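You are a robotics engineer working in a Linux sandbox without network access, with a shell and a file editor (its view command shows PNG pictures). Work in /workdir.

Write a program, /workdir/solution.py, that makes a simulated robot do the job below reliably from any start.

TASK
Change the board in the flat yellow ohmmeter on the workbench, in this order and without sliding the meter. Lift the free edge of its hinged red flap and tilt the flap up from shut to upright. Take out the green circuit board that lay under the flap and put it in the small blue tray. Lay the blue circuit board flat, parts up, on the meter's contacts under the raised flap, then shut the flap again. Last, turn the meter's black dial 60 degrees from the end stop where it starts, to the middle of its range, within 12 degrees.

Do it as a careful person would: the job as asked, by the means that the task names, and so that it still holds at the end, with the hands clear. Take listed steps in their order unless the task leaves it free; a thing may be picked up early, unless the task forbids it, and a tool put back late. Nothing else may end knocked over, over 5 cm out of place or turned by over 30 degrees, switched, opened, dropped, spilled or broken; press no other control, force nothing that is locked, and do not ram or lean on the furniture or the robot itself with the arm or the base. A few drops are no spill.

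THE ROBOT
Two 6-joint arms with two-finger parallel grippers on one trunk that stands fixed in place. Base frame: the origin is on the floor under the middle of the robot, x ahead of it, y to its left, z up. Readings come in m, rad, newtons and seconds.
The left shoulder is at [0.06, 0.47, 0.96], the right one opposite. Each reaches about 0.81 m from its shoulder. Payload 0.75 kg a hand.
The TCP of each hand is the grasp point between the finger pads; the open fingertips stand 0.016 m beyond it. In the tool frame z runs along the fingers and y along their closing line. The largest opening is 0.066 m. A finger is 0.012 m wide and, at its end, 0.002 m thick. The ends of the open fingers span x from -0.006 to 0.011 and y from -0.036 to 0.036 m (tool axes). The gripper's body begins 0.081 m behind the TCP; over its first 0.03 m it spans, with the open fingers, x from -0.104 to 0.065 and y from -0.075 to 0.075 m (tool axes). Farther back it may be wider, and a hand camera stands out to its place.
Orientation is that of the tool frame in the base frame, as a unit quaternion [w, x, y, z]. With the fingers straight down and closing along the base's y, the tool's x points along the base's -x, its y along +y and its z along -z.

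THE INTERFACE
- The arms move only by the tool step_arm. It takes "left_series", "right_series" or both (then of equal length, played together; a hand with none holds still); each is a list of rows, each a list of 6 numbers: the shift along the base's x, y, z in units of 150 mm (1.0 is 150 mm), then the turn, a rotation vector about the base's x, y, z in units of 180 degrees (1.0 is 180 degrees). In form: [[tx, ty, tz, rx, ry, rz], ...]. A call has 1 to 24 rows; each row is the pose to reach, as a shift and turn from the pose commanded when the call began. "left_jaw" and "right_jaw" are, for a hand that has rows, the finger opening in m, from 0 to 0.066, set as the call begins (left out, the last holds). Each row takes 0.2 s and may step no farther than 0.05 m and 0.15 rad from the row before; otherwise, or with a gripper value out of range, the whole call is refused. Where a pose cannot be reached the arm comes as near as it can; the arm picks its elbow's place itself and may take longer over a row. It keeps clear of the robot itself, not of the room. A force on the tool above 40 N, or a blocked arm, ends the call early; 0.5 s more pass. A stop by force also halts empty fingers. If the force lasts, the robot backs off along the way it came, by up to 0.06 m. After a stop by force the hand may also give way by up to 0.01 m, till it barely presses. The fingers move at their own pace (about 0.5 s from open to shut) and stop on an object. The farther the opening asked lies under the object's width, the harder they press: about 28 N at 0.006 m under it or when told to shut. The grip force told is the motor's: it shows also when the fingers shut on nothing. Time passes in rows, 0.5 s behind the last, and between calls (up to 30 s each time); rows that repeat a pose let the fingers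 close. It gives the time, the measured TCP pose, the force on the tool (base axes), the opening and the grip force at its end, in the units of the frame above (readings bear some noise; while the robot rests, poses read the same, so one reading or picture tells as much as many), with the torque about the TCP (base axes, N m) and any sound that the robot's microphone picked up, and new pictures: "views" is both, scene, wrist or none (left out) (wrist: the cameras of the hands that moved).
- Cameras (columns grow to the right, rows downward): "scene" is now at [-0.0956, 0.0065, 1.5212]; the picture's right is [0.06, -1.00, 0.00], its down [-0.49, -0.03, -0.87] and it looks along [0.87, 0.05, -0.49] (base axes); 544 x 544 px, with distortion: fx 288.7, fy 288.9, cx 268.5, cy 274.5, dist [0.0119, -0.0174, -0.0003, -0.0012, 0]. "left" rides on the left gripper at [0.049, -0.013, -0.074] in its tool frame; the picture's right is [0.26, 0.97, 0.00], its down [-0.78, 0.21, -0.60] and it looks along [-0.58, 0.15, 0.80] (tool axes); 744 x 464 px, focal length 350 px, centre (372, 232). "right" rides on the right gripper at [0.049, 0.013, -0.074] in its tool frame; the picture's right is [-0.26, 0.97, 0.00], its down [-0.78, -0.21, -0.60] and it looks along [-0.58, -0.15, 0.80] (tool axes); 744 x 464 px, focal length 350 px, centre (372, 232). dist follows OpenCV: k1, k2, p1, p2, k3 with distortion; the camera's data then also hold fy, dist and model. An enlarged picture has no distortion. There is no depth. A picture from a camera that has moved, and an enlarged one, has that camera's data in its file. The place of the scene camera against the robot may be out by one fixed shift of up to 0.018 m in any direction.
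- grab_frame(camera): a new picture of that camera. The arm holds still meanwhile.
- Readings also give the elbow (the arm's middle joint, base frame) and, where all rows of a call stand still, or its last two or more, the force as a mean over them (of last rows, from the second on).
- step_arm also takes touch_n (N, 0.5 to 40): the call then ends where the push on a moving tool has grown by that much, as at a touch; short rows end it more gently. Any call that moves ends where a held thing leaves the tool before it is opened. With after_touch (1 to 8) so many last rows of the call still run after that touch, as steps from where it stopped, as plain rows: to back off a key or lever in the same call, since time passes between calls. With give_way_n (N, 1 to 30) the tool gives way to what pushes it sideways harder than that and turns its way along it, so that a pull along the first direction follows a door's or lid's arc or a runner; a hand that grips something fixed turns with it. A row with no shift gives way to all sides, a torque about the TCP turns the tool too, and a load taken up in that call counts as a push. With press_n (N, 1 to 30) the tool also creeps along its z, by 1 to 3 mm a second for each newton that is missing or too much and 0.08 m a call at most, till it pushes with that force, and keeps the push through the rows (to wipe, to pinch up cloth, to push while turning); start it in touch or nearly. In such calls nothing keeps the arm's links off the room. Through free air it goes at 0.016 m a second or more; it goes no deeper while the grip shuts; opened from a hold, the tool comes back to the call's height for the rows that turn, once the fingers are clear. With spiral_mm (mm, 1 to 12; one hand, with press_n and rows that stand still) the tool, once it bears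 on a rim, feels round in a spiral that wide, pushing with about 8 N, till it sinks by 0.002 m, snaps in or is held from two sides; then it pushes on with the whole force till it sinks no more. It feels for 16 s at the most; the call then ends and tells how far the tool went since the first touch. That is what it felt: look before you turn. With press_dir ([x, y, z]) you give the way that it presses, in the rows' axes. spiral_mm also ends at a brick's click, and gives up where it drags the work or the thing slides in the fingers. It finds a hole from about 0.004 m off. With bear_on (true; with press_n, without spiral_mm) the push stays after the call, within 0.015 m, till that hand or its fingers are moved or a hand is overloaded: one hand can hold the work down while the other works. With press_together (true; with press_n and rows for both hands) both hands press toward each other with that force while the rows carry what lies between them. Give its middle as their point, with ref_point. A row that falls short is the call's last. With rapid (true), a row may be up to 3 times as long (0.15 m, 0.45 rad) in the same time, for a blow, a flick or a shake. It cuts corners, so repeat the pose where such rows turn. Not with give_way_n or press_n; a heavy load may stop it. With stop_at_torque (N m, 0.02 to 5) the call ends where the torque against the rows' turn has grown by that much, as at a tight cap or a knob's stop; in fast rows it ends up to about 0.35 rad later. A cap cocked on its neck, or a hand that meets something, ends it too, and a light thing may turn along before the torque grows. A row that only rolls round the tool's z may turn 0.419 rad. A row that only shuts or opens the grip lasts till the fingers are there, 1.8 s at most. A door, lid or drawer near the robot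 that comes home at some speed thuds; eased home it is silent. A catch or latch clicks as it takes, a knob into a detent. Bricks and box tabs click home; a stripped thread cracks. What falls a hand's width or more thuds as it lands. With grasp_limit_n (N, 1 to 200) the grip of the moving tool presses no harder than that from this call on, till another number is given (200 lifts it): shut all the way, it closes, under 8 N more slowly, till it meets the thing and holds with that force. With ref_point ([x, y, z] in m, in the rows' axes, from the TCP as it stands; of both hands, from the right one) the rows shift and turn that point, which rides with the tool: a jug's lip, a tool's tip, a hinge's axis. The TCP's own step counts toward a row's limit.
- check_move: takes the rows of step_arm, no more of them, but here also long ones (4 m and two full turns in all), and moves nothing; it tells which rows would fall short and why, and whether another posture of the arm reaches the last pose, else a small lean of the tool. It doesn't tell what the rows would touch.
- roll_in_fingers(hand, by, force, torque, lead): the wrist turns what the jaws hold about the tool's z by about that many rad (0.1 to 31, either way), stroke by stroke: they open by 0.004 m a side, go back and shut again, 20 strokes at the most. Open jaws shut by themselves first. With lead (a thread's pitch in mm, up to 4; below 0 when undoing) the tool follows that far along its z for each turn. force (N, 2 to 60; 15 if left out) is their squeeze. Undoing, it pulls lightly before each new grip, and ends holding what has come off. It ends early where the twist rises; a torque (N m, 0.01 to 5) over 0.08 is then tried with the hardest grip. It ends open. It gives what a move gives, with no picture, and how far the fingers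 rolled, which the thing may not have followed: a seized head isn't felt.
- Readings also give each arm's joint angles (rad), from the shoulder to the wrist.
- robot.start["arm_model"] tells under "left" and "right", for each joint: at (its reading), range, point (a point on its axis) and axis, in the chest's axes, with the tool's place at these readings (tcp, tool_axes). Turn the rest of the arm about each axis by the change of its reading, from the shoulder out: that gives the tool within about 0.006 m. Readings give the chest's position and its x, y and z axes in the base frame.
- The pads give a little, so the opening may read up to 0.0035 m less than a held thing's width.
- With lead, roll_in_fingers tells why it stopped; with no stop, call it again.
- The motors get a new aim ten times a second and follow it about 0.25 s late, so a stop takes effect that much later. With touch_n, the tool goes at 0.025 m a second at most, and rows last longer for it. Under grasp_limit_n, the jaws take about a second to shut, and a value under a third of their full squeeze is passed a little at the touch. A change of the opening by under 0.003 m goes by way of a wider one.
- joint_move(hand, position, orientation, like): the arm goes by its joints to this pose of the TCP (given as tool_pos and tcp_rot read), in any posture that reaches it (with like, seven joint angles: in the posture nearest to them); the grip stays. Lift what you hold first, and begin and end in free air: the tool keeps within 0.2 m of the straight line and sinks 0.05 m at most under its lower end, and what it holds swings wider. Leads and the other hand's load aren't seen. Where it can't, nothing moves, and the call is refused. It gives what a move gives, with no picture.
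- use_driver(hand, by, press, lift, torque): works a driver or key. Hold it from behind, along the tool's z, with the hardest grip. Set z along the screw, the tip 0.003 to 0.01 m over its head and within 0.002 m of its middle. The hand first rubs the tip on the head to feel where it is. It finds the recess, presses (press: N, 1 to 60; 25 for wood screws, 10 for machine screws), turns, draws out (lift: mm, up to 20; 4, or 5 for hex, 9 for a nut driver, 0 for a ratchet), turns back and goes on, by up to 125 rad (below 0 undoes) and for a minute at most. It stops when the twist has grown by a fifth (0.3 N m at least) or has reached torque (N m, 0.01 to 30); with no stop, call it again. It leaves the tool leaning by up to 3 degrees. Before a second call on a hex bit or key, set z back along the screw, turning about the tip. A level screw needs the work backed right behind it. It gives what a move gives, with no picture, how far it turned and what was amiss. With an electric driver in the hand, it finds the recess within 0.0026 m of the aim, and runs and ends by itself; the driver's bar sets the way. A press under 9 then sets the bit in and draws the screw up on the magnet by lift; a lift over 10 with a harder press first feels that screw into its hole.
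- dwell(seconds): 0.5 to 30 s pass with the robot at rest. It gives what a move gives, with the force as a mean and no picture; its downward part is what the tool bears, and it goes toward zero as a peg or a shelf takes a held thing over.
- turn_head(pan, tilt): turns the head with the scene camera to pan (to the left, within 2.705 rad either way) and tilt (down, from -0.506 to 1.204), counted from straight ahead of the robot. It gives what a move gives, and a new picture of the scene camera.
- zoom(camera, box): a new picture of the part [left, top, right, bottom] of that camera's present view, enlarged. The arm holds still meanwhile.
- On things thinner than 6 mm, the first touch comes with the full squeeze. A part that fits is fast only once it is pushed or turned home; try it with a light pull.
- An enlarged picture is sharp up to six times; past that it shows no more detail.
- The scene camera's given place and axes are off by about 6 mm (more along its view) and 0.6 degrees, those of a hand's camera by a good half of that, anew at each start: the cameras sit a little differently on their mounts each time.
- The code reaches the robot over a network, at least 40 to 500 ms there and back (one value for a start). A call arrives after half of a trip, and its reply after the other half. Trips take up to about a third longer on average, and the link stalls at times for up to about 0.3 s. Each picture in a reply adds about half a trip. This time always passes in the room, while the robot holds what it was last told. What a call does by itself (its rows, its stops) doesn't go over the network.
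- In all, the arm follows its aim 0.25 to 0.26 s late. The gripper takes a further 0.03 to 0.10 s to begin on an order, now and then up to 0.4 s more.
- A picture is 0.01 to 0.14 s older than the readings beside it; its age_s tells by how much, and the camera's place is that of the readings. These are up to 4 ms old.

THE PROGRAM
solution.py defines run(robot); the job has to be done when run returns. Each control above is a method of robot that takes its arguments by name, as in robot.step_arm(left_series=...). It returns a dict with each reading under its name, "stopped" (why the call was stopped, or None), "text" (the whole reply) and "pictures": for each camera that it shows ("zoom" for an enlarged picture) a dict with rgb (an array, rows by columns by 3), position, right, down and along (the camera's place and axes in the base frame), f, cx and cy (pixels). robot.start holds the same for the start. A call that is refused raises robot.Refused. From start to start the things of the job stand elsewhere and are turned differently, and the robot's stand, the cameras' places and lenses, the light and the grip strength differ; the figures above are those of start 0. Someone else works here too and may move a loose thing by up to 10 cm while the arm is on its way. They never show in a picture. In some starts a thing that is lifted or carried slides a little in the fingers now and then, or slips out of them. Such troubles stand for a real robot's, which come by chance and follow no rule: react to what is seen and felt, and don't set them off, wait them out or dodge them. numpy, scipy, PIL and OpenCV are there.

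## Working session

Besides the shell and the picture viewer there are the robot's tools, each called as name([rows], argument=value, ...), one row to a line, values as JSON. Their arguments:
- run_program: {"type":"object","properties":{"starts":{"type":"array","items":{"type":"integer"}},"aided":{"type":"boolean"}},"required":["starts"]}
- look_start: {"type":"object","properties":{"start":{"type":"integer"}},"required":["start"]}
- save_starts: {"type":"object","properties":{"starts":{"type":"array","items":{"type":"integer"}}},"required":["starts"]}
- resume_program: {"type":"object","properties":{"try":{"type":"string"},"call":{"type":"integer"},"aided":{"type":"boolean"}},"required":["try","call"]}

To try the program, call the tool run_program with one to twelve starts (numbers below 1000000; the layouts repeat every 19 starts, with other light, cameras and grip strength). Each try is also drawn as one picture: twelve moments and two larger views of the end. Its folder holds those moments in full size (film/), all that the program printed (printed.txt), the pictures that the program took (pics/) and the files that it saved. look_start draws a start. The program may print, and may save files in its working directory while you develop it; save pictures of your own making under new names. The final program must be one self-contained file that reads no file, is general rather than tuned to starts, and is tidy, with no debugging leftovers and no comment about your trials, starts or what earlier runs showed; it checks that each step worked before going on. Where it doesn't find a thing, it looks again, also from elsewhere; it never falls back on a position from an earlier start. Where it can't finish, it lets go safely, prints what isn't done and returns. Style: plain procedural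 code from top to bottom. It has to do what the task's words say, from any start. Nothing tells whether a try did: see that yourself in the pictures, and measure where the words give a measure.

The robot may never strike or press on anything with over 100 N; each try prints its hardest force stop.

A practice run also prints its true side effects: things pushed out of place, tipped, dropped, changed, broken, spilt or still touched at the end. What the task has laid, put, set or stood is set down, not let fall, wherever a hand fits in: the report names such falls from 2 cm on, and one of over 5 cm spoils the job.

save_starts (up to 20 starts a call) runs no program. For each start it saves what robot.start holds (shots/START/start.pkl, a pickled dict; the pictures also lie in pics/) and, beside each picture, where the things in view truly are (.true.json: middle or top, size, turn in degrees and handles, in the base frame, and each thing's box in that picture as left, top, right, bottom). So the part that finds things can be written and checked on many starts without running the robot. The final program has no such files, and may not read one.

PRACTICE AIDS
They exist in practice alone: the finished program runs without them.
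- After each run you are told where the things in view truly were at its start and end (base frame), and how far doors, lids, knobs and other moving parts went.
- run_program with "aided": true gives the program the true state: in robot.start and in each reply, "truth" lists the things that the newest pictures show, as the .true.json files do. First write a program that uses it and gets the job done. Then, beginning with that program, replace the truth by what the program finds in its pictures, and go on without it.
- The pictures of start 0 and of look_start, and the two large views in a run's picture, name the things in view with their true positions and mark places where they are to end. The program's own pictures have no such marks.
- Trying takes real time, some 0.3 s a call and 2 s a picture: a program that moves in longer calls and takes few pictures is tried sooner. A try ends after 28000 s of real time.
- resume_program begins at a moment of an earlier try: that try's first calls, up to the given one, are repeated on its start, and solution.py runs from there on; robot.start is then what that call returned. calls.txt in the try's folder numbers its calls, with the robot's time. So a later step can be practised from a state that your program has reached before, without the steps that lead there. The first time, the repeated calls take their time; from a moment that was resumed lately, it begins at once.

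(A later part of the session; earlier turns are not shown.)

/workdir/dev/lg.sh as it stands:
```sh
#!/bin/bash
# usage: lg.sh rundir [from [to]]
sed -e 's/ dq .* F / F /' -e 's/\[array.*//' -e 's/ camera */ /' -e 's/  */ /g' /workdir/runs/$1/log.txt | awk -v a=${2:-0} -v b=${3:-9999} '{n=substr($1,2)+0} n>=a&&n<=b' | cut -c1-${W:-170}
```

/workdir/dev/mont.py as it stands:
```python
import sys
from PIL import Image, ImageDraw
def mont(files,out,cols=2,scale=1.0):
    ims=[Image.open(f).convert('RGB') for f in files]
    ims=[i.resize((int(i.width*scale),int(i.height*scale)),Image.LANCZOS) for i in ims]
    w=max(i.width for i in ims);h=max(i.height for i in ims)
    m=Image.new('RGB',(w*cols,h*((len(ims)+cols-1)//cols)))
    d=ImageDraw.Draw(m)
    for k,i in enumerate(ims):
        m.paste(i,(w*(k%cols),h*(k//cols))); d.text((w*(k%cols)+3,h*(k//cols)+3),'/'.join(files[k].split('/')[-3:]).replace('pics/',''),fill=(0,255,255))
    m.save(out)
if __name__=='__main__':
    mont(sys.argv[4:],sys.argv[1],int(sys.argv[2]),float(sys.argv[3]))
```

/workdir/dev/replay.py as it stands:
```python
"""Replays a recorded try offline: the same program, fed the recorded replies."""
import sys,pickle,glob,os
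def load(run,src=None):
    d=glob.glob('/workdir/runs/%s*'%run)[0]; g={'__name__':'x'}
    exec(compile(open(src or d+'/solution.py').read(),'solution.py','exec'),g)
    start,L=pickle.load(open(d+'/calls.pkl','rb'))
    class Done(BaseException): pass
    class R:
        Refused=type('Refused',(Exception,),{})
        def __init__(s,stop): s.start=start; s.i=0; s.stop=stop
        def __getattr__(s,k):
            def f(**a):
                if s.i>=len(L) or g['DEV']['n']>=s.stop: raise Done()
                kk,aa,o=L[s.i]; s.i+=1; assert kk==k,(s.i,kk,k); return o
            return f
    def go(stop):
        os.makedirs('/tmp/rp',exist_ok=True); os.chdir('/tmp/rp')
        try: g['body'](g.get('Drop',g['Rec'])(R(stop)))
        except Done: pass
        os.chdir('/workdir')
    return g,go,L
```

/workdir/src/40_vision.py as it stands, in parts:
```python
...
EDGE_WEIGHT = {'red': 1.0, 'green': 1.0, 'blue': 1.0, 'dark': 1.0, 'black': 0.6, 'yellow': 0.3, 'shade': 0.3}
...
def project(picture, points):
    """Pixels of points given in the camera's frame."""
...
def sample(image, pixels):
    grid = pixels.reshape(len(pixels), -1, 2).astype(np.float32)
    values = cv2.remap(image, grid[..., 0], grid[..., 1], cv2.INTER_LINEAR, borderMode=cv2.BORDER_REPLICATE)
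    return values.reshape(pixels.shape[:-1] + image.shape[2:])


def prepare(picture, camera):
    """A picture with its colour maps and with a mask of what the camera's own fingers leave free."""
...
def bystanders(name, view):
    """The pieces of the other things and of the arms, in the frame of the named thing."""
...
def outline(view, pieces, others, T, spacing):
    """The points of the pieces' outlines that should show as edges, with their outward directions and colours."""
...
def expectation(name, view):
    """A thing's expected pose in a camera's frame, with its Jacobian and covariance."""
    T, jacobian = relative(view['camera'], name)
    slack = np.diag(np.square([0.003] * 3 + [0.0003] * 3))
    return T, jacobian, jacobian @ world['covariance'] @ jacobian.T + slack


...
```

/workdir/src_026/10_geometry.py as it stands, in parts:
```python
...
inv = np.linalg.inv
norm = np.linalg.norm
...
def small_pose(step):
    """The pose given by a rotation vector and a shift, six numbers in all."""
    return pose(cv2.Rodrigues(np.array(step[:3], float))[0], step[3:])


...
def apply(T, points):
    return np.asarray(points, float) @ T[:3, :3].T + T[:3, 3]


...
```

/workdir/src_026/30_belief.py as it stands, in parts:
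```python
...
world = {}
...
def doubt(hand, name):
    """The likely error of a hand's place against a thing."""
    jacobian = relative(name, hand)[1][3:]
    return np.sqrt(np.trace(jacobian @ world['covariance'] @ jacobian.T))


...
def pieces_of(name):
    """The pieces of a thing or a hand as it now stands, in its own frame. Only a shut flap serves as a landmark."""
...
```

View /tmp/m1.png

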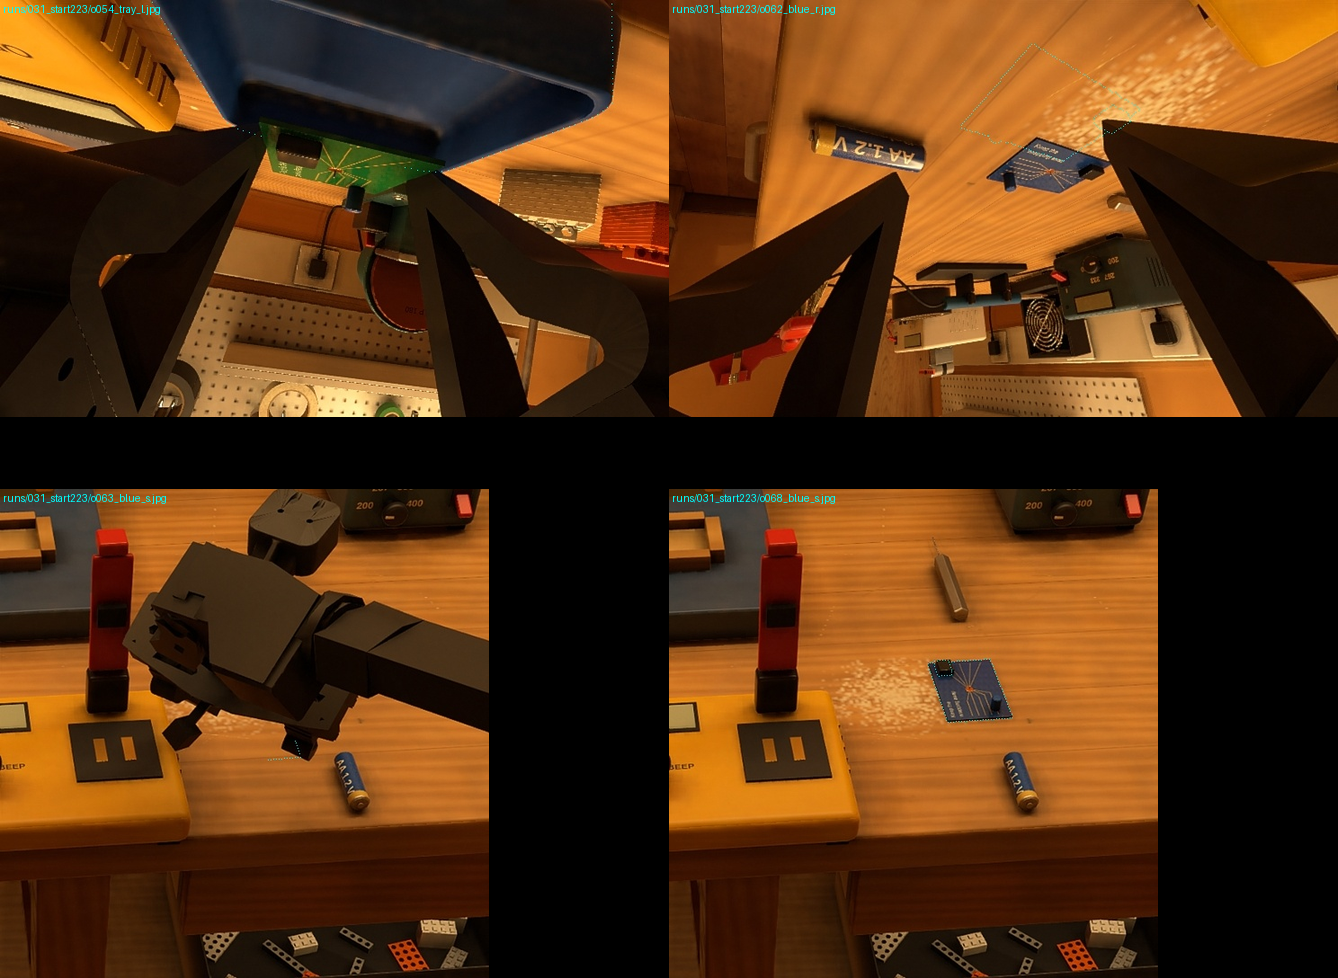

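```bash
cd /workdir && python3 dev/mont.py /tmp/m1.png 2 0.9 runs/031_start223/o053_meter_l.jpg runs/031_start223/o054_meter_l.jpg; W=190 dev/lg.sh 031_start223 49 51; echo; grep -h "sight meter  [lr]" runs/02[3-7]*/log.txt runs/031*/log.txt | awk '$7>=0.6{print int($9)}' | sort -n | uniq -c; grep "sight meter  [lr]" runs/02[3-7]*/log.txt runs/031*/log.txt | awk '$7>=0.6 && $9>2.4' | cut -c1-170 | sed 's/  */ /g'
```

```text
[49] move right at [568.8 -64.7 938. ] miss [1.3 1.1 5.4] F [20.8, 16.2, -0.3] open 0.0216
[49] state green left
[50] sight meter left share 0.67 surprise 0.8 [-1. -0.5 -0. 0.4 -0.6 0.6]
[50] sight green left share 0.65 surprise 1.0 [ 1.8 9. 25.7 -2. -0.1 -0.7]

    205 0
    374 1
     92 2
     13 3
      3 4
      1 6
runs/023_start120/log.txt:[69] sight meter right camera share 0.76 surprise 4.7 [-3.1 -2.3 0.1 -0.6 -1. -1.7]
runs/023_start121/log.txt:[42] sight meter left camera share 0.84 surprise 3.3 [-5.4 -5.8 -9.6 1.4 -2.1 1.2]
runs/023_start122/log.txt:[16] sight meter right camera share 0.81 surprise 3.5 [ 101.6 89.1 -101.6 -7.4 -1.6 -7.1]
runs/023_start122/log.txt:[74] sight meter right camera share 0.76 surprise 3.0 [ 0.3 0.7 -5.6 1.5 -0.4 -0.4]
runs/023_start123/log.txt:[13] sight meter left camera share 0.83 surprise 2.7 [ 22.3 51.9 -30.1 3.1 8. -4.9]
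runs/023_start124/log.txt:[41] sight meter left camera share 0.62 surprise 2.9 [-14.3 1.5 -4. -1.2 -2.7 2.5]
runs/023_start125/log.txt:[80] sight meter right camera share 0.74 surprise 2.6 [ 2.9 -4.2 -1.1 -1.5 0.8 2. ]
runs/023_start126/log.txt:[72] sight meter right camera share 0.77 surprise 3.5 [ 0.4 3. 1.6 -0.4 -0.3 -1.5]
runs/023_start127/log.txt:[33] sight meter right camera share 0.79 surprise 2.6 [ 15.1 8.2 -11.5 -0.4 0.8 0.2]
runs/023_start127/log.txt:[43] sight meter right camera share 0.74 surprise 2.6 [ 2.6 -1.5 -1.9 0.4 0.4 0.9]
runs/023_start127/log.txt:[55] sight meter left camera share 0.72 surprise 3.2 [-26.7 2.1 16.4 4.2 -1.1 7.6]
runs/023_start128/log.txt:[43] sight meter right camera share 0.65 surprise 2.5 [ 2.4 1.7 3.4 -0.9 0.3 -0.5]
runs/023_start128/log.txt:[59] sight meter left camera share 0.80 surprise 3.4 [ 8.9 -4.1 -5.4 0.6 -0.3 0.8]
runs/024_start133/log.txt:[49] sight meter right camera share 0.86 surprise 2.9 [-0.7 3.2 -0.3 -0.5 0. -1.3]
runs/024_start135/log.txt:[46] sight meter left camera share 0.80 surprise 2.9 [-8.9 2.6 -5.8 0.3 -2.4 0.9]
runs/024_start135/log.txt:[48] sight meter left camera share 0.87 surprise 3.5 [ -1.9 -11.5 2.7 1. -0.6 1.3]
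runs/024_start136/log.txt:[19] sight meter right camera share 0.86 surprise 2.7 [ 2.5 63.4 -29.7 1. -5.7 -2.7]
runs/024_start136/log.txt:[39] sight meter right camera share 0.81 surprise 2.5 [14.8 7.8 -8.3 -0.8 1.7 -0. ]
runs/024_start137/log.txt:[67] sight meter left camera share 0.72 surprise 2.6 [-0.7 -5. -1.8 0.7 -0.3 0.8]
runs/025_start134/log.txt:[73] sight meter left camera share 0.79 surprise 2.6 [ 3.8 1.7 -6.6 -2.7 -0.5 0.6]
runs/025_start134/log.txt:[129] sight meter left camera share 0.74 surprise 4.2 [ -2.4 -4.8 -94.2 22.7 73.8 0.4]
runs/025_start138/log.txt:[40] sight meter right camera share 0.66 surprise 2.5 [ -4. -22.3 6.8 1.8 -0.2 1. ]
runs/031_start212/log.txt:[17] sight meter right camera share 0.92 surprise 2.7 [ 6.4 59.9 -16.1 1.5 -6.2 -1.3]
runs/031_start212/log.txt:[43] sight meter left camera share 0.77 surprise 2.8 [-1.1 6.2 3.6 -2. -0.8 0.6]
runs/031_start212/log.txt:[45] sight meter left camera share 0.75 surprise 2.8 [ 1.5 -3.1 4.8 -0.2 0. 1.4]
runs/031_start212/log.txt:[71] sight meter right camera share 0.63 surprise 2.5 [ 1.1 1.1 -2.8 0.4 -0.8 -0.6]
runs/031_start212/log.txt:[88] sight meter right camera share 0.69 surprise 2.8 [ 0.9 -0.1 -0.9 0.8 -0.8 0.6]
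runs/031_start213/log.txt:[61] sight meter right camera share 0.66 surprise 3.0 [-4.8 0.4 2.4 -0.5 0.7 -0.8]
runs/031_start213/log.txt:[66] sight meter right camera share 0.66 surprise 2.5 [ 8.8 -7.1 -3.7 -1.8 0.8 1.1]
runs/031_start214/log.txt:[43] sight meter left camera share 0.81 surprise 2.6 [-9.7 3.5 13.9 -1.2 -0.3 -0.6]
runs/031_start215/log.txt:[61] sight meter left camera share 0.66 surprise 4.1 [-8.3 -3.1 -1.8 1.1 -3.1 4.9]
runs/031_start216/log.txt:[34] sight meter right camera share 0.75 surprise 6.2 [-29. -23.6 -4. 8.1 -14.2 -6.5]
runs/031_start216/log.txt:[56] sight meter left camera share 0.64 surprise 3.3 [ 5.3 -22.8 36.2 17.1 7.5 5.3]
runs/031_start216/log.txt:[62] sight meter left camera share 0.60 surprise 3.6 [-2.2 -0.9 2.7 1.2 -3.4 2.4]
runs/031_start216/log.txt:[76] sight meter right camera share 0.76 surprise 3.3 [-0. -0.2 1.3 -0.6 -0.2 -1.4]
runs/031_start216/log.txt:[98] sight meter left camera share 0.90 surprise 2.6 [ 7.5 15.4 -24.1 -9. -7.5 -3.5]
runs/031_start217/log.txt:[17] sight meter right camera share 0.92 surprise 3.7 [102.6 83.8 -98. -0.6 2.1 -2.1]
runs/031_start217/log.txt:[64] sight meter right camera share 0.78 surprise 2.6 [16.2 0. -3.7 1.1 1. 2.3]
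runs/031_start218/log.txt:[17] sight meter right camera share 0.94 surprise 2.5 [ 40.4 30.1 -42.3 -20.8 -9.1 -4.8]
runs/031_start219/log.txt:[42] sight meter left camera share 0.73 surprise 2.8 [ -2.1 -7.3 -15.2 -0.4 -1.1 1.7]
runs/031_start220/log.txt:[32] sight meter right camera share 0.74 surprise 2.5 [ -7.9 -15.7 13.9 0.1 -1.7 1.2]
runs/031_start220/log.txt:[44] sight meter right camera share 0.89 surprise 2.9 [ 1. -1.5 -0.5 -0.3 1. 0.7]
runs/031_start221/log.txt:[45] sight meter left camera share 0.62 surprise 3.2 [-13. -1.8 -2.5 -0. -1.8 3.2]
runs/031_start221/log.txt:[72] sight meter right camera share 0.82 surprise 2.5 [-1.4 -0.8 2. -0.4 1. 0.3]
runs/031_start222/log.txt:[72] sight meter right camera share 0.79 surprise 2.8 [ 1.3 -1.9 -0.9 0.8 -1.1 0.1]
runs/031_start223/log.txt:[53] sight meter left camera share 0.75 surprise 2.5 [ 4.5 -17.4 27.4 11. 7.4 3.8]
runs/031_start223/log.txt:[54] sight meter left camera share 0.77 surprise 2.8 [10.5 -2.9 -4.6 0.6 0.3 0.1]
runs/031_start223/log.txt:[59] sight meter left camera share 0.60 surprise 2.8 [ 3.5 -4. 0.4 0.4 -0.6 1.5]
```

View /tmp/m1.png

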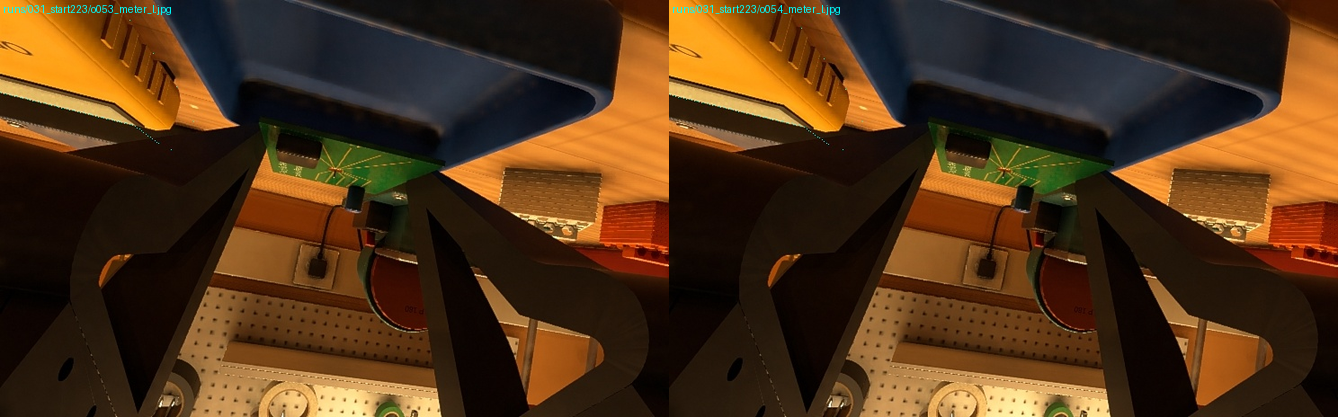

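```bash
cd /workdir && cat > dev/s1.py <<'E'
"""Collects the world's state before each hand-camera sight of the meter in recorded tries."""
import sys,pickle,copy,os; sys.path.insert(0,'/workdir/dev')
from replay import load
import numpy as np
for run in sys.argv[1:]:
    g,go,L=load(run); out=[]; orig=g['match']
    g['cv2']=type('C',(),{**{k:getattr(g['cv2'],k) for k in dir(g['cv2']) if not k.startswith('__')},'imwrite':lambda *a:None})
    def match(name,view):
        w=g['world']
        snap=None
        if view['camera']!='scene camera' and name not in g['HANDS']:
            snap=copy.deepcopy({k:v for k,v in w.items() if k not in('robot','reply','scene lens')})
        r=orig(name,view)
        if snap: out.append(dict(n=g['DEV']['n'],name=name,hand=view['camera'].split()[0],world=snap,share=r[0],step=r[1][2],caller=sys._getframe(2).f_code.co_name+'/'+sys._getframe(1).f_code.co_name))
        return r
    g['match']=match
    try: go(10**6)
    except AssertionError as e: print('diverged',e)
    pickle.dump(out,open('/workdir/cases/s_%s.pkl'%run,'wb')); print(run,len(out),g['DEV']['n'],len(L),flush=True)
E
export OMP_NUM_THREADS=1 OPENBLAS_NUM_THREADS=1; (python3 dev/s1.py 031_start21{2,3,4,5,6,7} > /tmp/a.log 2>&1 &  python3 dev/s1.py 031_start21{8,9} 031_start22{0,1,2,3} > /tmp/b.log 2>&1; wait); cat /tmp/a.log /tmp/b.log | grep -v "^The board"
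```

```text
031_start212 53 125 125
031_start213 32 99 99
031_start214 42 108 108
031_start215 42 109 109
031_start216 42 112 112
031_start217 44 125 125
031_start218 44 123 123
031_start219 42 106 106
031_start220 42 112 112
031_start221 44 124 124
031_start222 44 125 125
031_start223 46 129 129
```

```bash
cd /workdir && cat > dev/s2.py <<'E'
exec(open('dev/lib.py').read())
def trace(*a): pass
import collections
def cases(runs):
    for run in runs:
        start,L=pickle.load(open('runs/%s/calls.pkl'%run,'rb'))
        for c in pickle.load(open('cases/s_%s.pkl'%run,'rb')):
            world.clear(); world.update(c['world']); world['reply']=L[c['n']-1][2]
            c['run']=run; yield c,prepare(world['reply']['pictures'][c['hand']],c['hand'])
RUNS=['031_start%d'%k for k in range(212,224)]
if __name__=='__main__' and len(sys.argv)==1:
  rows=[]
  for c,view in cases(RUNS):
    if c['name']!='meter' or c['share']<0.5: continue
    T,J,prior=expectation('meter',view); T2=T@small_pose(c['step'])
    P,N,C=outline(view,pieces_of('meter'),bystanders('meter',view),T2,4)
    ok=sample(view['free'],project(view,apply(T2,P)))>0.5
    tr=sum(EDGE_WEIGHT[k] for k in C[ok])
    px=norm(project(view,apply(T2,P[ok]))-project(view,apply(T,P[ok])),axis=1).mean()
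    rows.append((tr,c['run'][-3:],c['n'],c['caller'],round(c['share'],2),round(float(np.sqrt(c['step']@inv(prior)@c['step'])),1),round(px,1),round(1000*norm(c['step'][3:]),1),round(1000*doubt(c['hand'],'meter'),1),dict(collections.Counter(map(str,C[ok])))))
  pickle.dump(rows,open('/tmp/rows.pkl','wb'))
  print(len(rows),np.percentile([r[0] for r in rows],[5,10,20,30,50,80]))
  for r in sorted(rows,key=lambda r:r[0]):
    if r[0]<60 or r[5]>3 : print('%.0f'%r[0],*r[1:])
E
python3 dev/s2.py
```

```text
256 [ 21.3  33.8  57.   80.1 103.2 156.5]
8 215 55 look/sight 0.62 2.3 2.4 1.3 2.8 {'yellow': 27}
8 215 54 holds/sight 0.6 1.9 12.4 8.1 3.9 {'yellow': 28}
10 215 61 look/sight 0.66 4.1 7.9 5.9 2.5 {'yellow': 32}
10 218 68 holds/sight 0.55 0.5 1.0 0.5 1.7 {'yellow': 18, 'black': 8}
12 217 40 holds/sight 0.71 0.6 8.9 2.3 5.6 {'black': 20}
13 217 42 holds/sight 0.72 2.2 4.3 1.0 2.9 {'black': 21}
16 222 54 look/sight 0.65 0.5 0.6 0.4 2.1 {'yellow': 12, 'black': 21}
17 222 53 holds/sight 0.65 0.5 6.0 3.4 6.8 {'yellow': 12, 'black': 22}
17 216 62 look/sight 0.6 3.6 9.4 4.4 2.3 {'yellow': 13, 'black': 22}
19 216 57 look/sight 0.64 2.0 2.1 0.2 2.0 {'yellow': 10, 'black': 27}
20 216 56 holds/sight 0.64 3.3 55.6 19.5 5.8 {'yellow': 10, 'black': 28}
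20 215 64 look/sight 0.73 1.8 3.3 1.6 2.2 {'black': 34}
20 219 58 look/sight 0.76 1.2 4.4 1.9 3.1 {'yellow': 6, 'black': 31}
22 222 59 look/sight 0.7 0.3 0.4 0.4 2.3 {'yellow': 14, 'black': 29}
26 215 42 holds/sight 0.82 1.1 9.0 1.9 3.6 {'black': 43}
26 223 54 look/sight 0.77 2.8 2.9 0.7 1.9 {'yellow': 4, 'black': 41}
26 223 53 holds/sight 0.75 2.5 44.8 13.8 6.1 {'yellow': 4, 'black': 42}
27 218 62 look/sight 0.74 1.2 1.8 1.4 3.0 {'yellow': 29, 'black': 30}
28 220 55 look/sight 0.63 0.9 0.7 0.3 1.8 {'yellow': 52, 'black': 20}
28 220 54 holds/sight 0.65 1.5 4.6 2.8 4.0 {'yellow': 54, 'black': 20}
29 221 72 look/sight 0.82 2.5 5.0 1.1 1.2 {'black': 49}
30 221 71 holds/sight 0.81 2.3 6.8 4.3 4.2 {'black': 50}
31 219 69 holds/sight 0.76 1.4 8.2 2.7 4.2 {'yellow': 19, 'black': 42}
32 213 61 look/sight 0.66 3.0 4.1 1.2 1.2 {'yellow': 22, 'black': 42}
32 219 70 look/sight 0.73 1.8 2.9 0.9 1.0 {'yellow': 18, 'black': 44}
33 220 71 holds/sight 0.76 2.0 12.6 4.1 4.3 {'yellow': 8, 'black': 51}
34 214 38 holds/sight 0.77 0.9 2.8 0.9 1.4 {'yellow': 21, 'black': 47}
36 223 59 look/sight 0.6 2.8 4.4 1.6 2.2 {'yellow': 8, 'black': 56}
37 213 60 holds/sight 0.63 1.4 7.2 3.1 4.4 {'yellow': 22, 'black': 50}
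37 218 42 holds/sight 0.88 1.5 2.9 0.7 0.9 {'black': 61}
37 215 44 holds/sight 0.81 1.7 5.2 0.9 0.9 {'black': 62}
38 218 70 holds/sight 0.78 1.1 5.6 1.7 4.3 {'yellow': 5, 'black': 61}
39 218 71 look/sight 0.78 2.1 2.9 0.9 1.1 {'yellow': 5, 'black': 62}
40 221 44 holds/sight 0.77 1.6 4.3 0.6 0.9 {'black': 67}
41 218 40 holds/sight 0.87 0.8 4.5 1.0 2.9 {'black': 69}
42 213 39 holds/sight 0.69 1.8 8.8 1.7 2.0 {'black': 70}
42 220 72 look/sight 0.69 2.1 2.6 0.8 1.1 {'yellow': 12, 'black': 64}
43 222 40 holds/sight 0.79 0.8 2.8 0.8 2.7 {'black': 72}
44 223 38 holds/sight 0.62 1.7 3.9 1.5 1.3 {'yellow': 24, 'black': 62}
45 218 38 holds/sight 0.8 1.2 2.3 0.7 1.3 {'yellow': 24, 'black': 63}
47 217 50 holds/sight 0.66 1.8 3.8 3.0 2.9 {'yellow': 52, 'black': 53}
48 217 71 holds/sight 0.79 1.1 2.2 1.0 5.7 {'yellow': 9, 'black': 76}
49 217 45 look/sight 0.5 2.0 2.8 2.2 2.7 {'yellow': 43, 'black': 60}
49 218 54 look/sight 0.5 1.8 2.6 2.4 2.5 {'yellow': 13, 'black': 75}
49 217 72 look/sight 0.77 2.3 2.7 0.9 1.1 {'yellow': 16, 'black': 74}
49 218 53 holds/sight 0.53 0.5 1.7 1.6 4.0 {'yellow': 12, 'black': 76}
50 221 42 holds/sight 0.83 1.6 7.0 1.7 2.8 {'black': 84}
51 222 42 holds/sight 0.79 1.6 4.1 0.7 0.8 {'black': 85}
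53 218 59 look/sight 0.66 1.5 1.6 1.7 2.7 {'yellow': 23, 'black': 77}
56 212 38 holds/sight 0.79 1.8 3.8 1.1 1.3 {'yellow': 28, 'black': 79}
56 218 34 look/sight 0.69 2.2 3.3 1.6 1.3 {'yellow': 21, 'black': 83}
57 218 43 look/sight 0.56 1.5 2.2 1.7 1.4 {'yellow': 98, 'black': 46}
58 212 42 holds/sight 0.73 0.6 1.0 0.2 0.9 {'black': 96}
61 221 45 look/sight 0.62 3.2 4.6 3.7 1.4 {'yellow': 108, 'black': 47}
76 215 45 look/sight 0.52 3.2 5.4 4.0 1.5 {'yellow': 117, 'black': 69}
102 216 76 look/sight 0.76 3.3 4.8 1.5 0.8 {'yellow': 28, 'black': 156}
116 216 34 look/sight 0.75 6.2 32.3 17.6 4.1 {'yellow': 90, 'black': 148}
175 217 17 get_bearings/sight 0.92 3.7 13.9 3.0 24.6 {'yellow': 148, 'black': 98, 'red': 72}
```

```bash
cd /workdir && sed -e "s/c\['name'\]!='meter' or/c['name']=='meter' or/; s/expectation('meter'/expectation(c['name']/; s/pieces_of('meter'),bystanders('meter'/pieces_of(c['name']),bystanders(c['name']/; s/doubt(c\['hand'\],'meter')/doubt(c['hand'],c['name'])/; s/c\['caller'\]/c['name']+c['caller']/; s/r\[0\]<60 or r\[5\]>3/r[0]<70 or r[5]>3 or r[4]<0.6/" dev/s2.py > /tmp/s3.py; python3 /tmp/s3.py;  W=190 dev/lg.sh 031_start216 30 39;  python3 dev/mont.py /tmp/m1.png 2 0.9 runs/031_start216/o034_meter_r.jpg runs/031_start216/o034_green_r.jpg runs/031_start216/o056_meter_l.jpg runs/031_start216/o057_tray_l.jpg
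```

```text
201 [ 61.1  71.2  91.8  99.  119.  149.2]
35 220 40 greenadvance/holds 0.7 0.9 2.6 1.9 5.3 {'green': 22, 'blue': 5, 'black': 13}
53 216 41 greenadvance/holds 0.84 1.0 4.0 2.1 5.3 {'green': 46, 'blue': 4, 'black': 5}
55 212 58 greenlook/sight 0.65 1.0 1.4 2.9 8.0 {'green': 37, 'blue': 18}
55 222 54 traylook/sight 0.81 0.7 5.4 2.0 5.3 {'shade': 8, 'dark': 53}
56 221 55 traylook/sight 0.78 1.2 16.3 3.9 5.9 {'dark': 54, 'shade': 6}
56 223 79 bluesits_firm/holds 0.62 1.2 1.4 1.8 3.7 {'blue': 36, 'black': 34}
57 220 60 greenlook/sight 0.68 1.8 7.0 6.6 7.4 {'green': 40, 'blue': 17}
59 214 59 greenlook/sight 0.65 2.1 9.8 7.4 7.5 {'green': 40, 'blue': 18, 'black': 2}
60 217 53 traylook/sight 0.76 1.7 22.8 5.9 5.7 {'dark': 58, 'shade': 5}
60 214 54 traylook/sight 0.83 0.7 7.4 1.8 7.5 {'dark': 57, 'shade': 9}
61 219 53 traylook/sight 0.84 0.5 6.7 1.6 7.5 {'dark': 59, 'shade': 7}
63 223 54 traylook/sight 0.81 6.3 32.4 8.7 5.2 {'dark': 61, 'shade': 7}
63 214 71 bluesits_firm/holds 0.67 1.5 1.6 2.3 3.7 {'blue': 43, 'black': 34}
66 218 54 traylook/sight 0.71 1.6 8.1 2.7 6.0 {'shade': 25, 'dark': 58}
66 212 53 traylook/sight 0.8 1.9 15.2 4.5 5.7 {'dark': 62, 'shade': 12}
66 216 57 traylook/sight 0.69 5.7 40.2 11.0 5.3 {'dark': 64, 'shade': 8}
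66 217 38 greenadvance/holds 0.68 0.7 3.4 1.3 5.0 {'green': 37, 'blue': 9, 'black': 34}
67 223 59 greenlook/sight 0.67 2.2 7.2 6.1 7.4 {'green': 43, 'blue': 18, 'black': 10}
68 218 59 greenlook/sight 0.67 1.5 5.0 2.2 7.8 {'green': 44, 'blue': 18, 'black': 10}
69 220 55 traylook/sight 0.88 4.4 26.8 6.9 5.1 {'dark': 67, 'shade': 6}
77 219 37 greenadvance/holds 0.59 0.6 3.3 1.2 5.1 {'green': 43, 'blue': 11, 'black': 39}
81 213 49 traylook/sight 0.55 1.6 20.5 6.8 7.9 {'shade': 12, 'dark': 77}
81 216 34 greenlook/sight 0.57 3.5 49.0 24.8 10.7 {'green': 59, 'blue': 22}
108 215 61 traylook/sight 0.92 4.3 23.5 9.4 5.9 {'dark': 90, 'shade': 61}
155 214 40 greensits_firm/holds 0.58 0.6 1.9 0.5 3.6 {'green': 111, 'blue': 7, 'black': 61}
[30] move right at [ 633.9 -108.8 958.9] miss [-0.1 -1.3 -1.7] F [21.5, 9.4, -4.6] open 0.0398
[31] sight meter scene share 0.77 surprise 0.3 [ 0.2 -0.9 -0.2 -0.1 -0. 0.1]
[31] flap share 0.86 angle 94.0
[31] meter@bench [609 6 799] y0 t0 tray@bench [589 209 799] y89 t0 green@meter [609 -44 833] y-90 t0 blue@bench [ 581 -165 799] y-177 t0
[31] SNAP step1
[31] state green meter
[33] move right at [ 608.5 -108.9 886.6] miss [ 0.9 -1.1 -2.8] F [-22.1, -10.9, 0.9] open 0.0661
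[34] sight right right share 0.64 surprise 0.3 [-0.6 0.8 0.2 0. -0. 0. ]
[34] sight green right share 0.57 surprise 3.5 [-22.9 31.4 58. -21.9 -10.5 5. ]
[34] sight meter right share 0.75 surprise 6.2 [-29. -23.6 -4. 8.1 -14.2 -6.5]
[34] doubt right ('green',) 1.8607163864153176
[35] move right at [608. -59.3 865.6] miss [-0.9 0. 0.4] F [-24.2, -13.6, 2.0] open 0.0222
[36] sight green right share 0.46 surprise 2.1 [ 5.2 -7.2 3.5 -3.8 1.6 -1.5]
[36] sight meter right share 0.86 surprise 1.6 [ 3.8 -2.1 -4.2 -0.4 0.1 -1. ]
[37] sight green scene share 0.56 surprise 1.6 [-2.7 -1.4 1.8 -4.6 1.3 -0. ]
[37] doubt right ('green',) 1.227100003548653
[38] move right at [613.3 -46.7 853.2] miss [-0.1 -1.8 -1.6] F [-26.6, -15.8, 1.8] open 0.0222
```

View /tmp/m1.png

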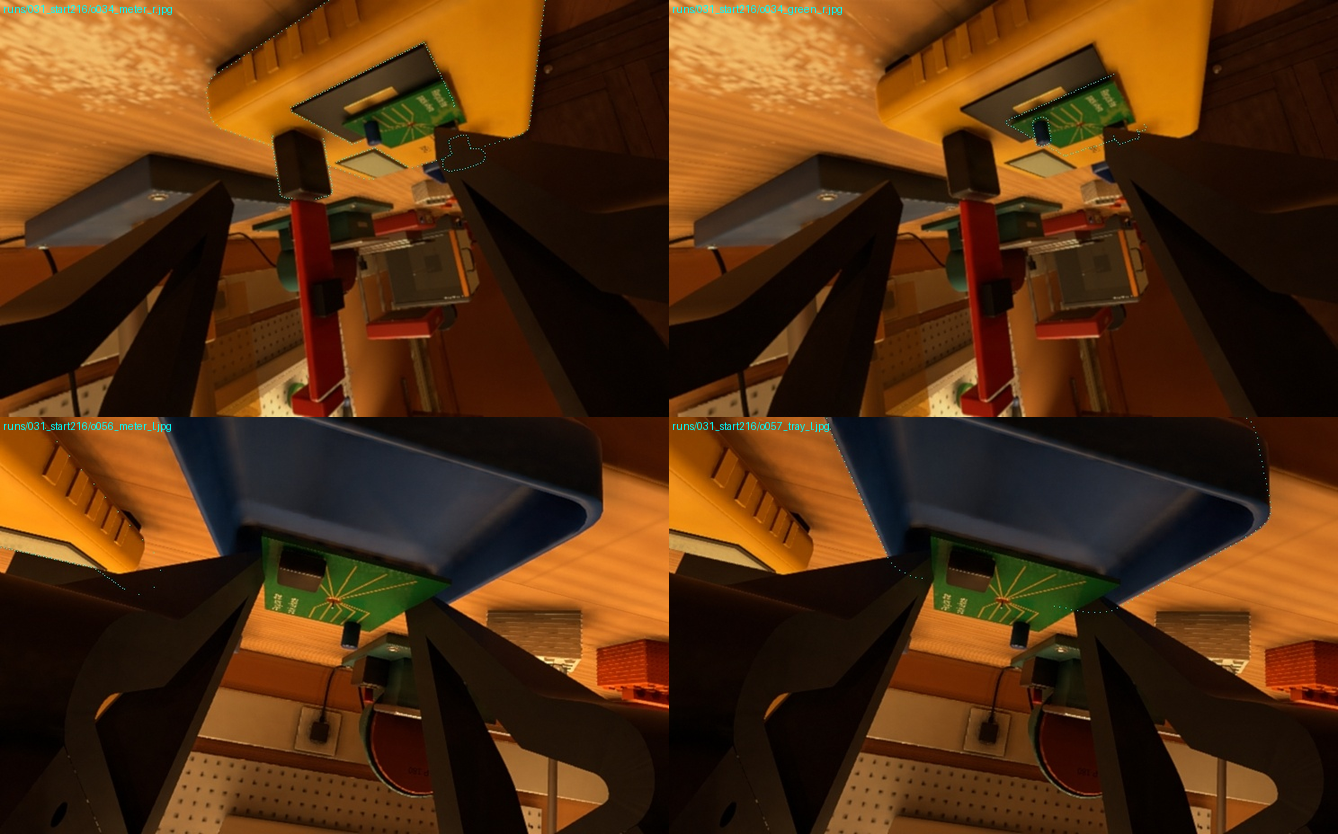

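```bash
cd /workdir && ls runs/031_start216 | grep _s.jpg | head -12; python3 dev/mont.py /tmp/m1.png 3 0.8 runs/031_start216/o031_meter_s.jpg runs/031_start216/o037_green_s.jpg runs/031_start216/o036_green_r.jpg; W=190 dev/lg.sh 031_start216 39 42
```

```text
o005_meter_s.jpg
o007_meter_s.jpg
o012_tray_s.jpg
o014_blue_s.jpg
o020_meter_s.jpg
o031_meter_s.jpg
o037_green_s.jpg
o082_meter_s.jpg
o094_meter_s.jpg
o096_meter_s.jpg
o107_meter_s.jpg
o108_meter_s.jpg
[40] move right at [614.4 -45.8 868.5] miss [0.9 0.8 2.5] F [2.6, 1.2, -8.3] open 0.0063
[40] state green right
[41] sight meter right share 0.79 surprise 1.3 [-1.1 -1.7 -0.8 1.3 -0.1 0.1]
[41] sight green right share 0.84 surprise 1.0 [-16.7 -5.6 1.9 -2.1 -0. 0.1]
[42] move right at [585.3 -7.2 891.9] miss [0. 0.8 1.2] F [21.0, 12.9, -5.9] open 0.0063
```

View /tmp/m1.png

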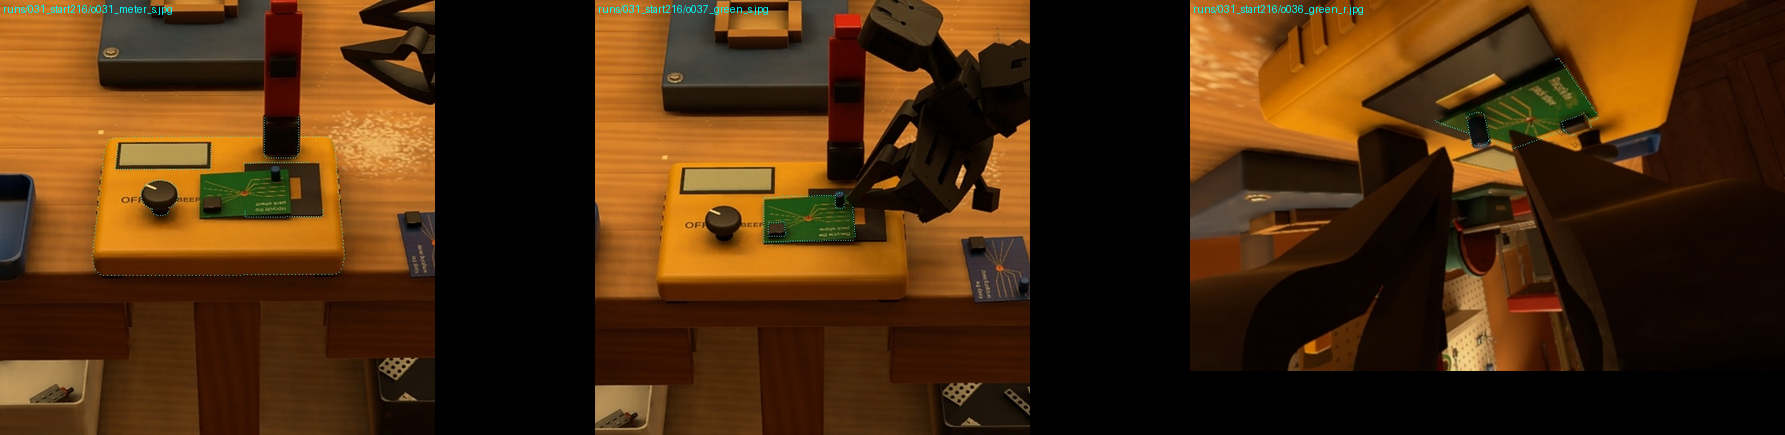

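```bash
cd /workdir && W=190 dev/lg.sh 031_start216 20 30; python3 dev/mont.py /tmp/m1.png 3 0.8 runs/031_start216/o020_meter_s.jpg $(ls runs/031_start216/o02[1-9]_meter_r.jpg)
```

```text
[20] sight meter scene share 0.93 surprise 0.5 [ 0.1 -1.7 0.2 -0.2 0. 0.2]
[20] flap share 0.76 angle 0.5
[21] move right at [ 559.2 -106.6 890.2] miss [-0.5 0.9 -1.2] F [2.5, 1.2, 5.0] open 0.0659
[22] sight right right share 0.95 surprise 0.5 [-0.3 2. -0.7 -0. -0. 0.1]
[22] sight meter right share 0.77 surprise 1.2 [-1.3 12.3 14. -4.1 3.3 -0.4]
[22] doubt right ('meter',) 0.96352389113241
[23] move right at [569.8 -91. 885.7] miss [ 0.2 -0.5 0.9] F [-13.7, -8.7, 4.3] open 0.0281
[24] sight meter right share 0.75 surprise 1.3 [ 0.1 1.2 1.9 0.2 -0.8 0.3]
[24] doubt right ('meter',) 0.7741910679784907
[25] move right at [576. -78.2 878.6] miss [ 0.3 -0.3 -1.2] F [-14.1, -8.3, 5.4] open 0.0281
[26] move right at [584.5 -55.8 871.4] miss [-1.1 0.7 0.1] F [-14.9, -9.7, 4.8] open 0.0281
[28] move right at [661.7 -57.3 936.2] miss [ 0.2 -0.9 -3.7] F [-24.0, -8.9, 3.9] open 0.024
[29] move right at [658.2 -57.4 937.2] miss [ 0.2 -1. -3. ] F [27.2, 10.8, -5.9] open 0.0398
[30] move right at [ 633.9 -108.8 958.9] miss [-0.1 -1.3 -1.7] F [21.5, 9.4, -4.6] open 0.0398
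```

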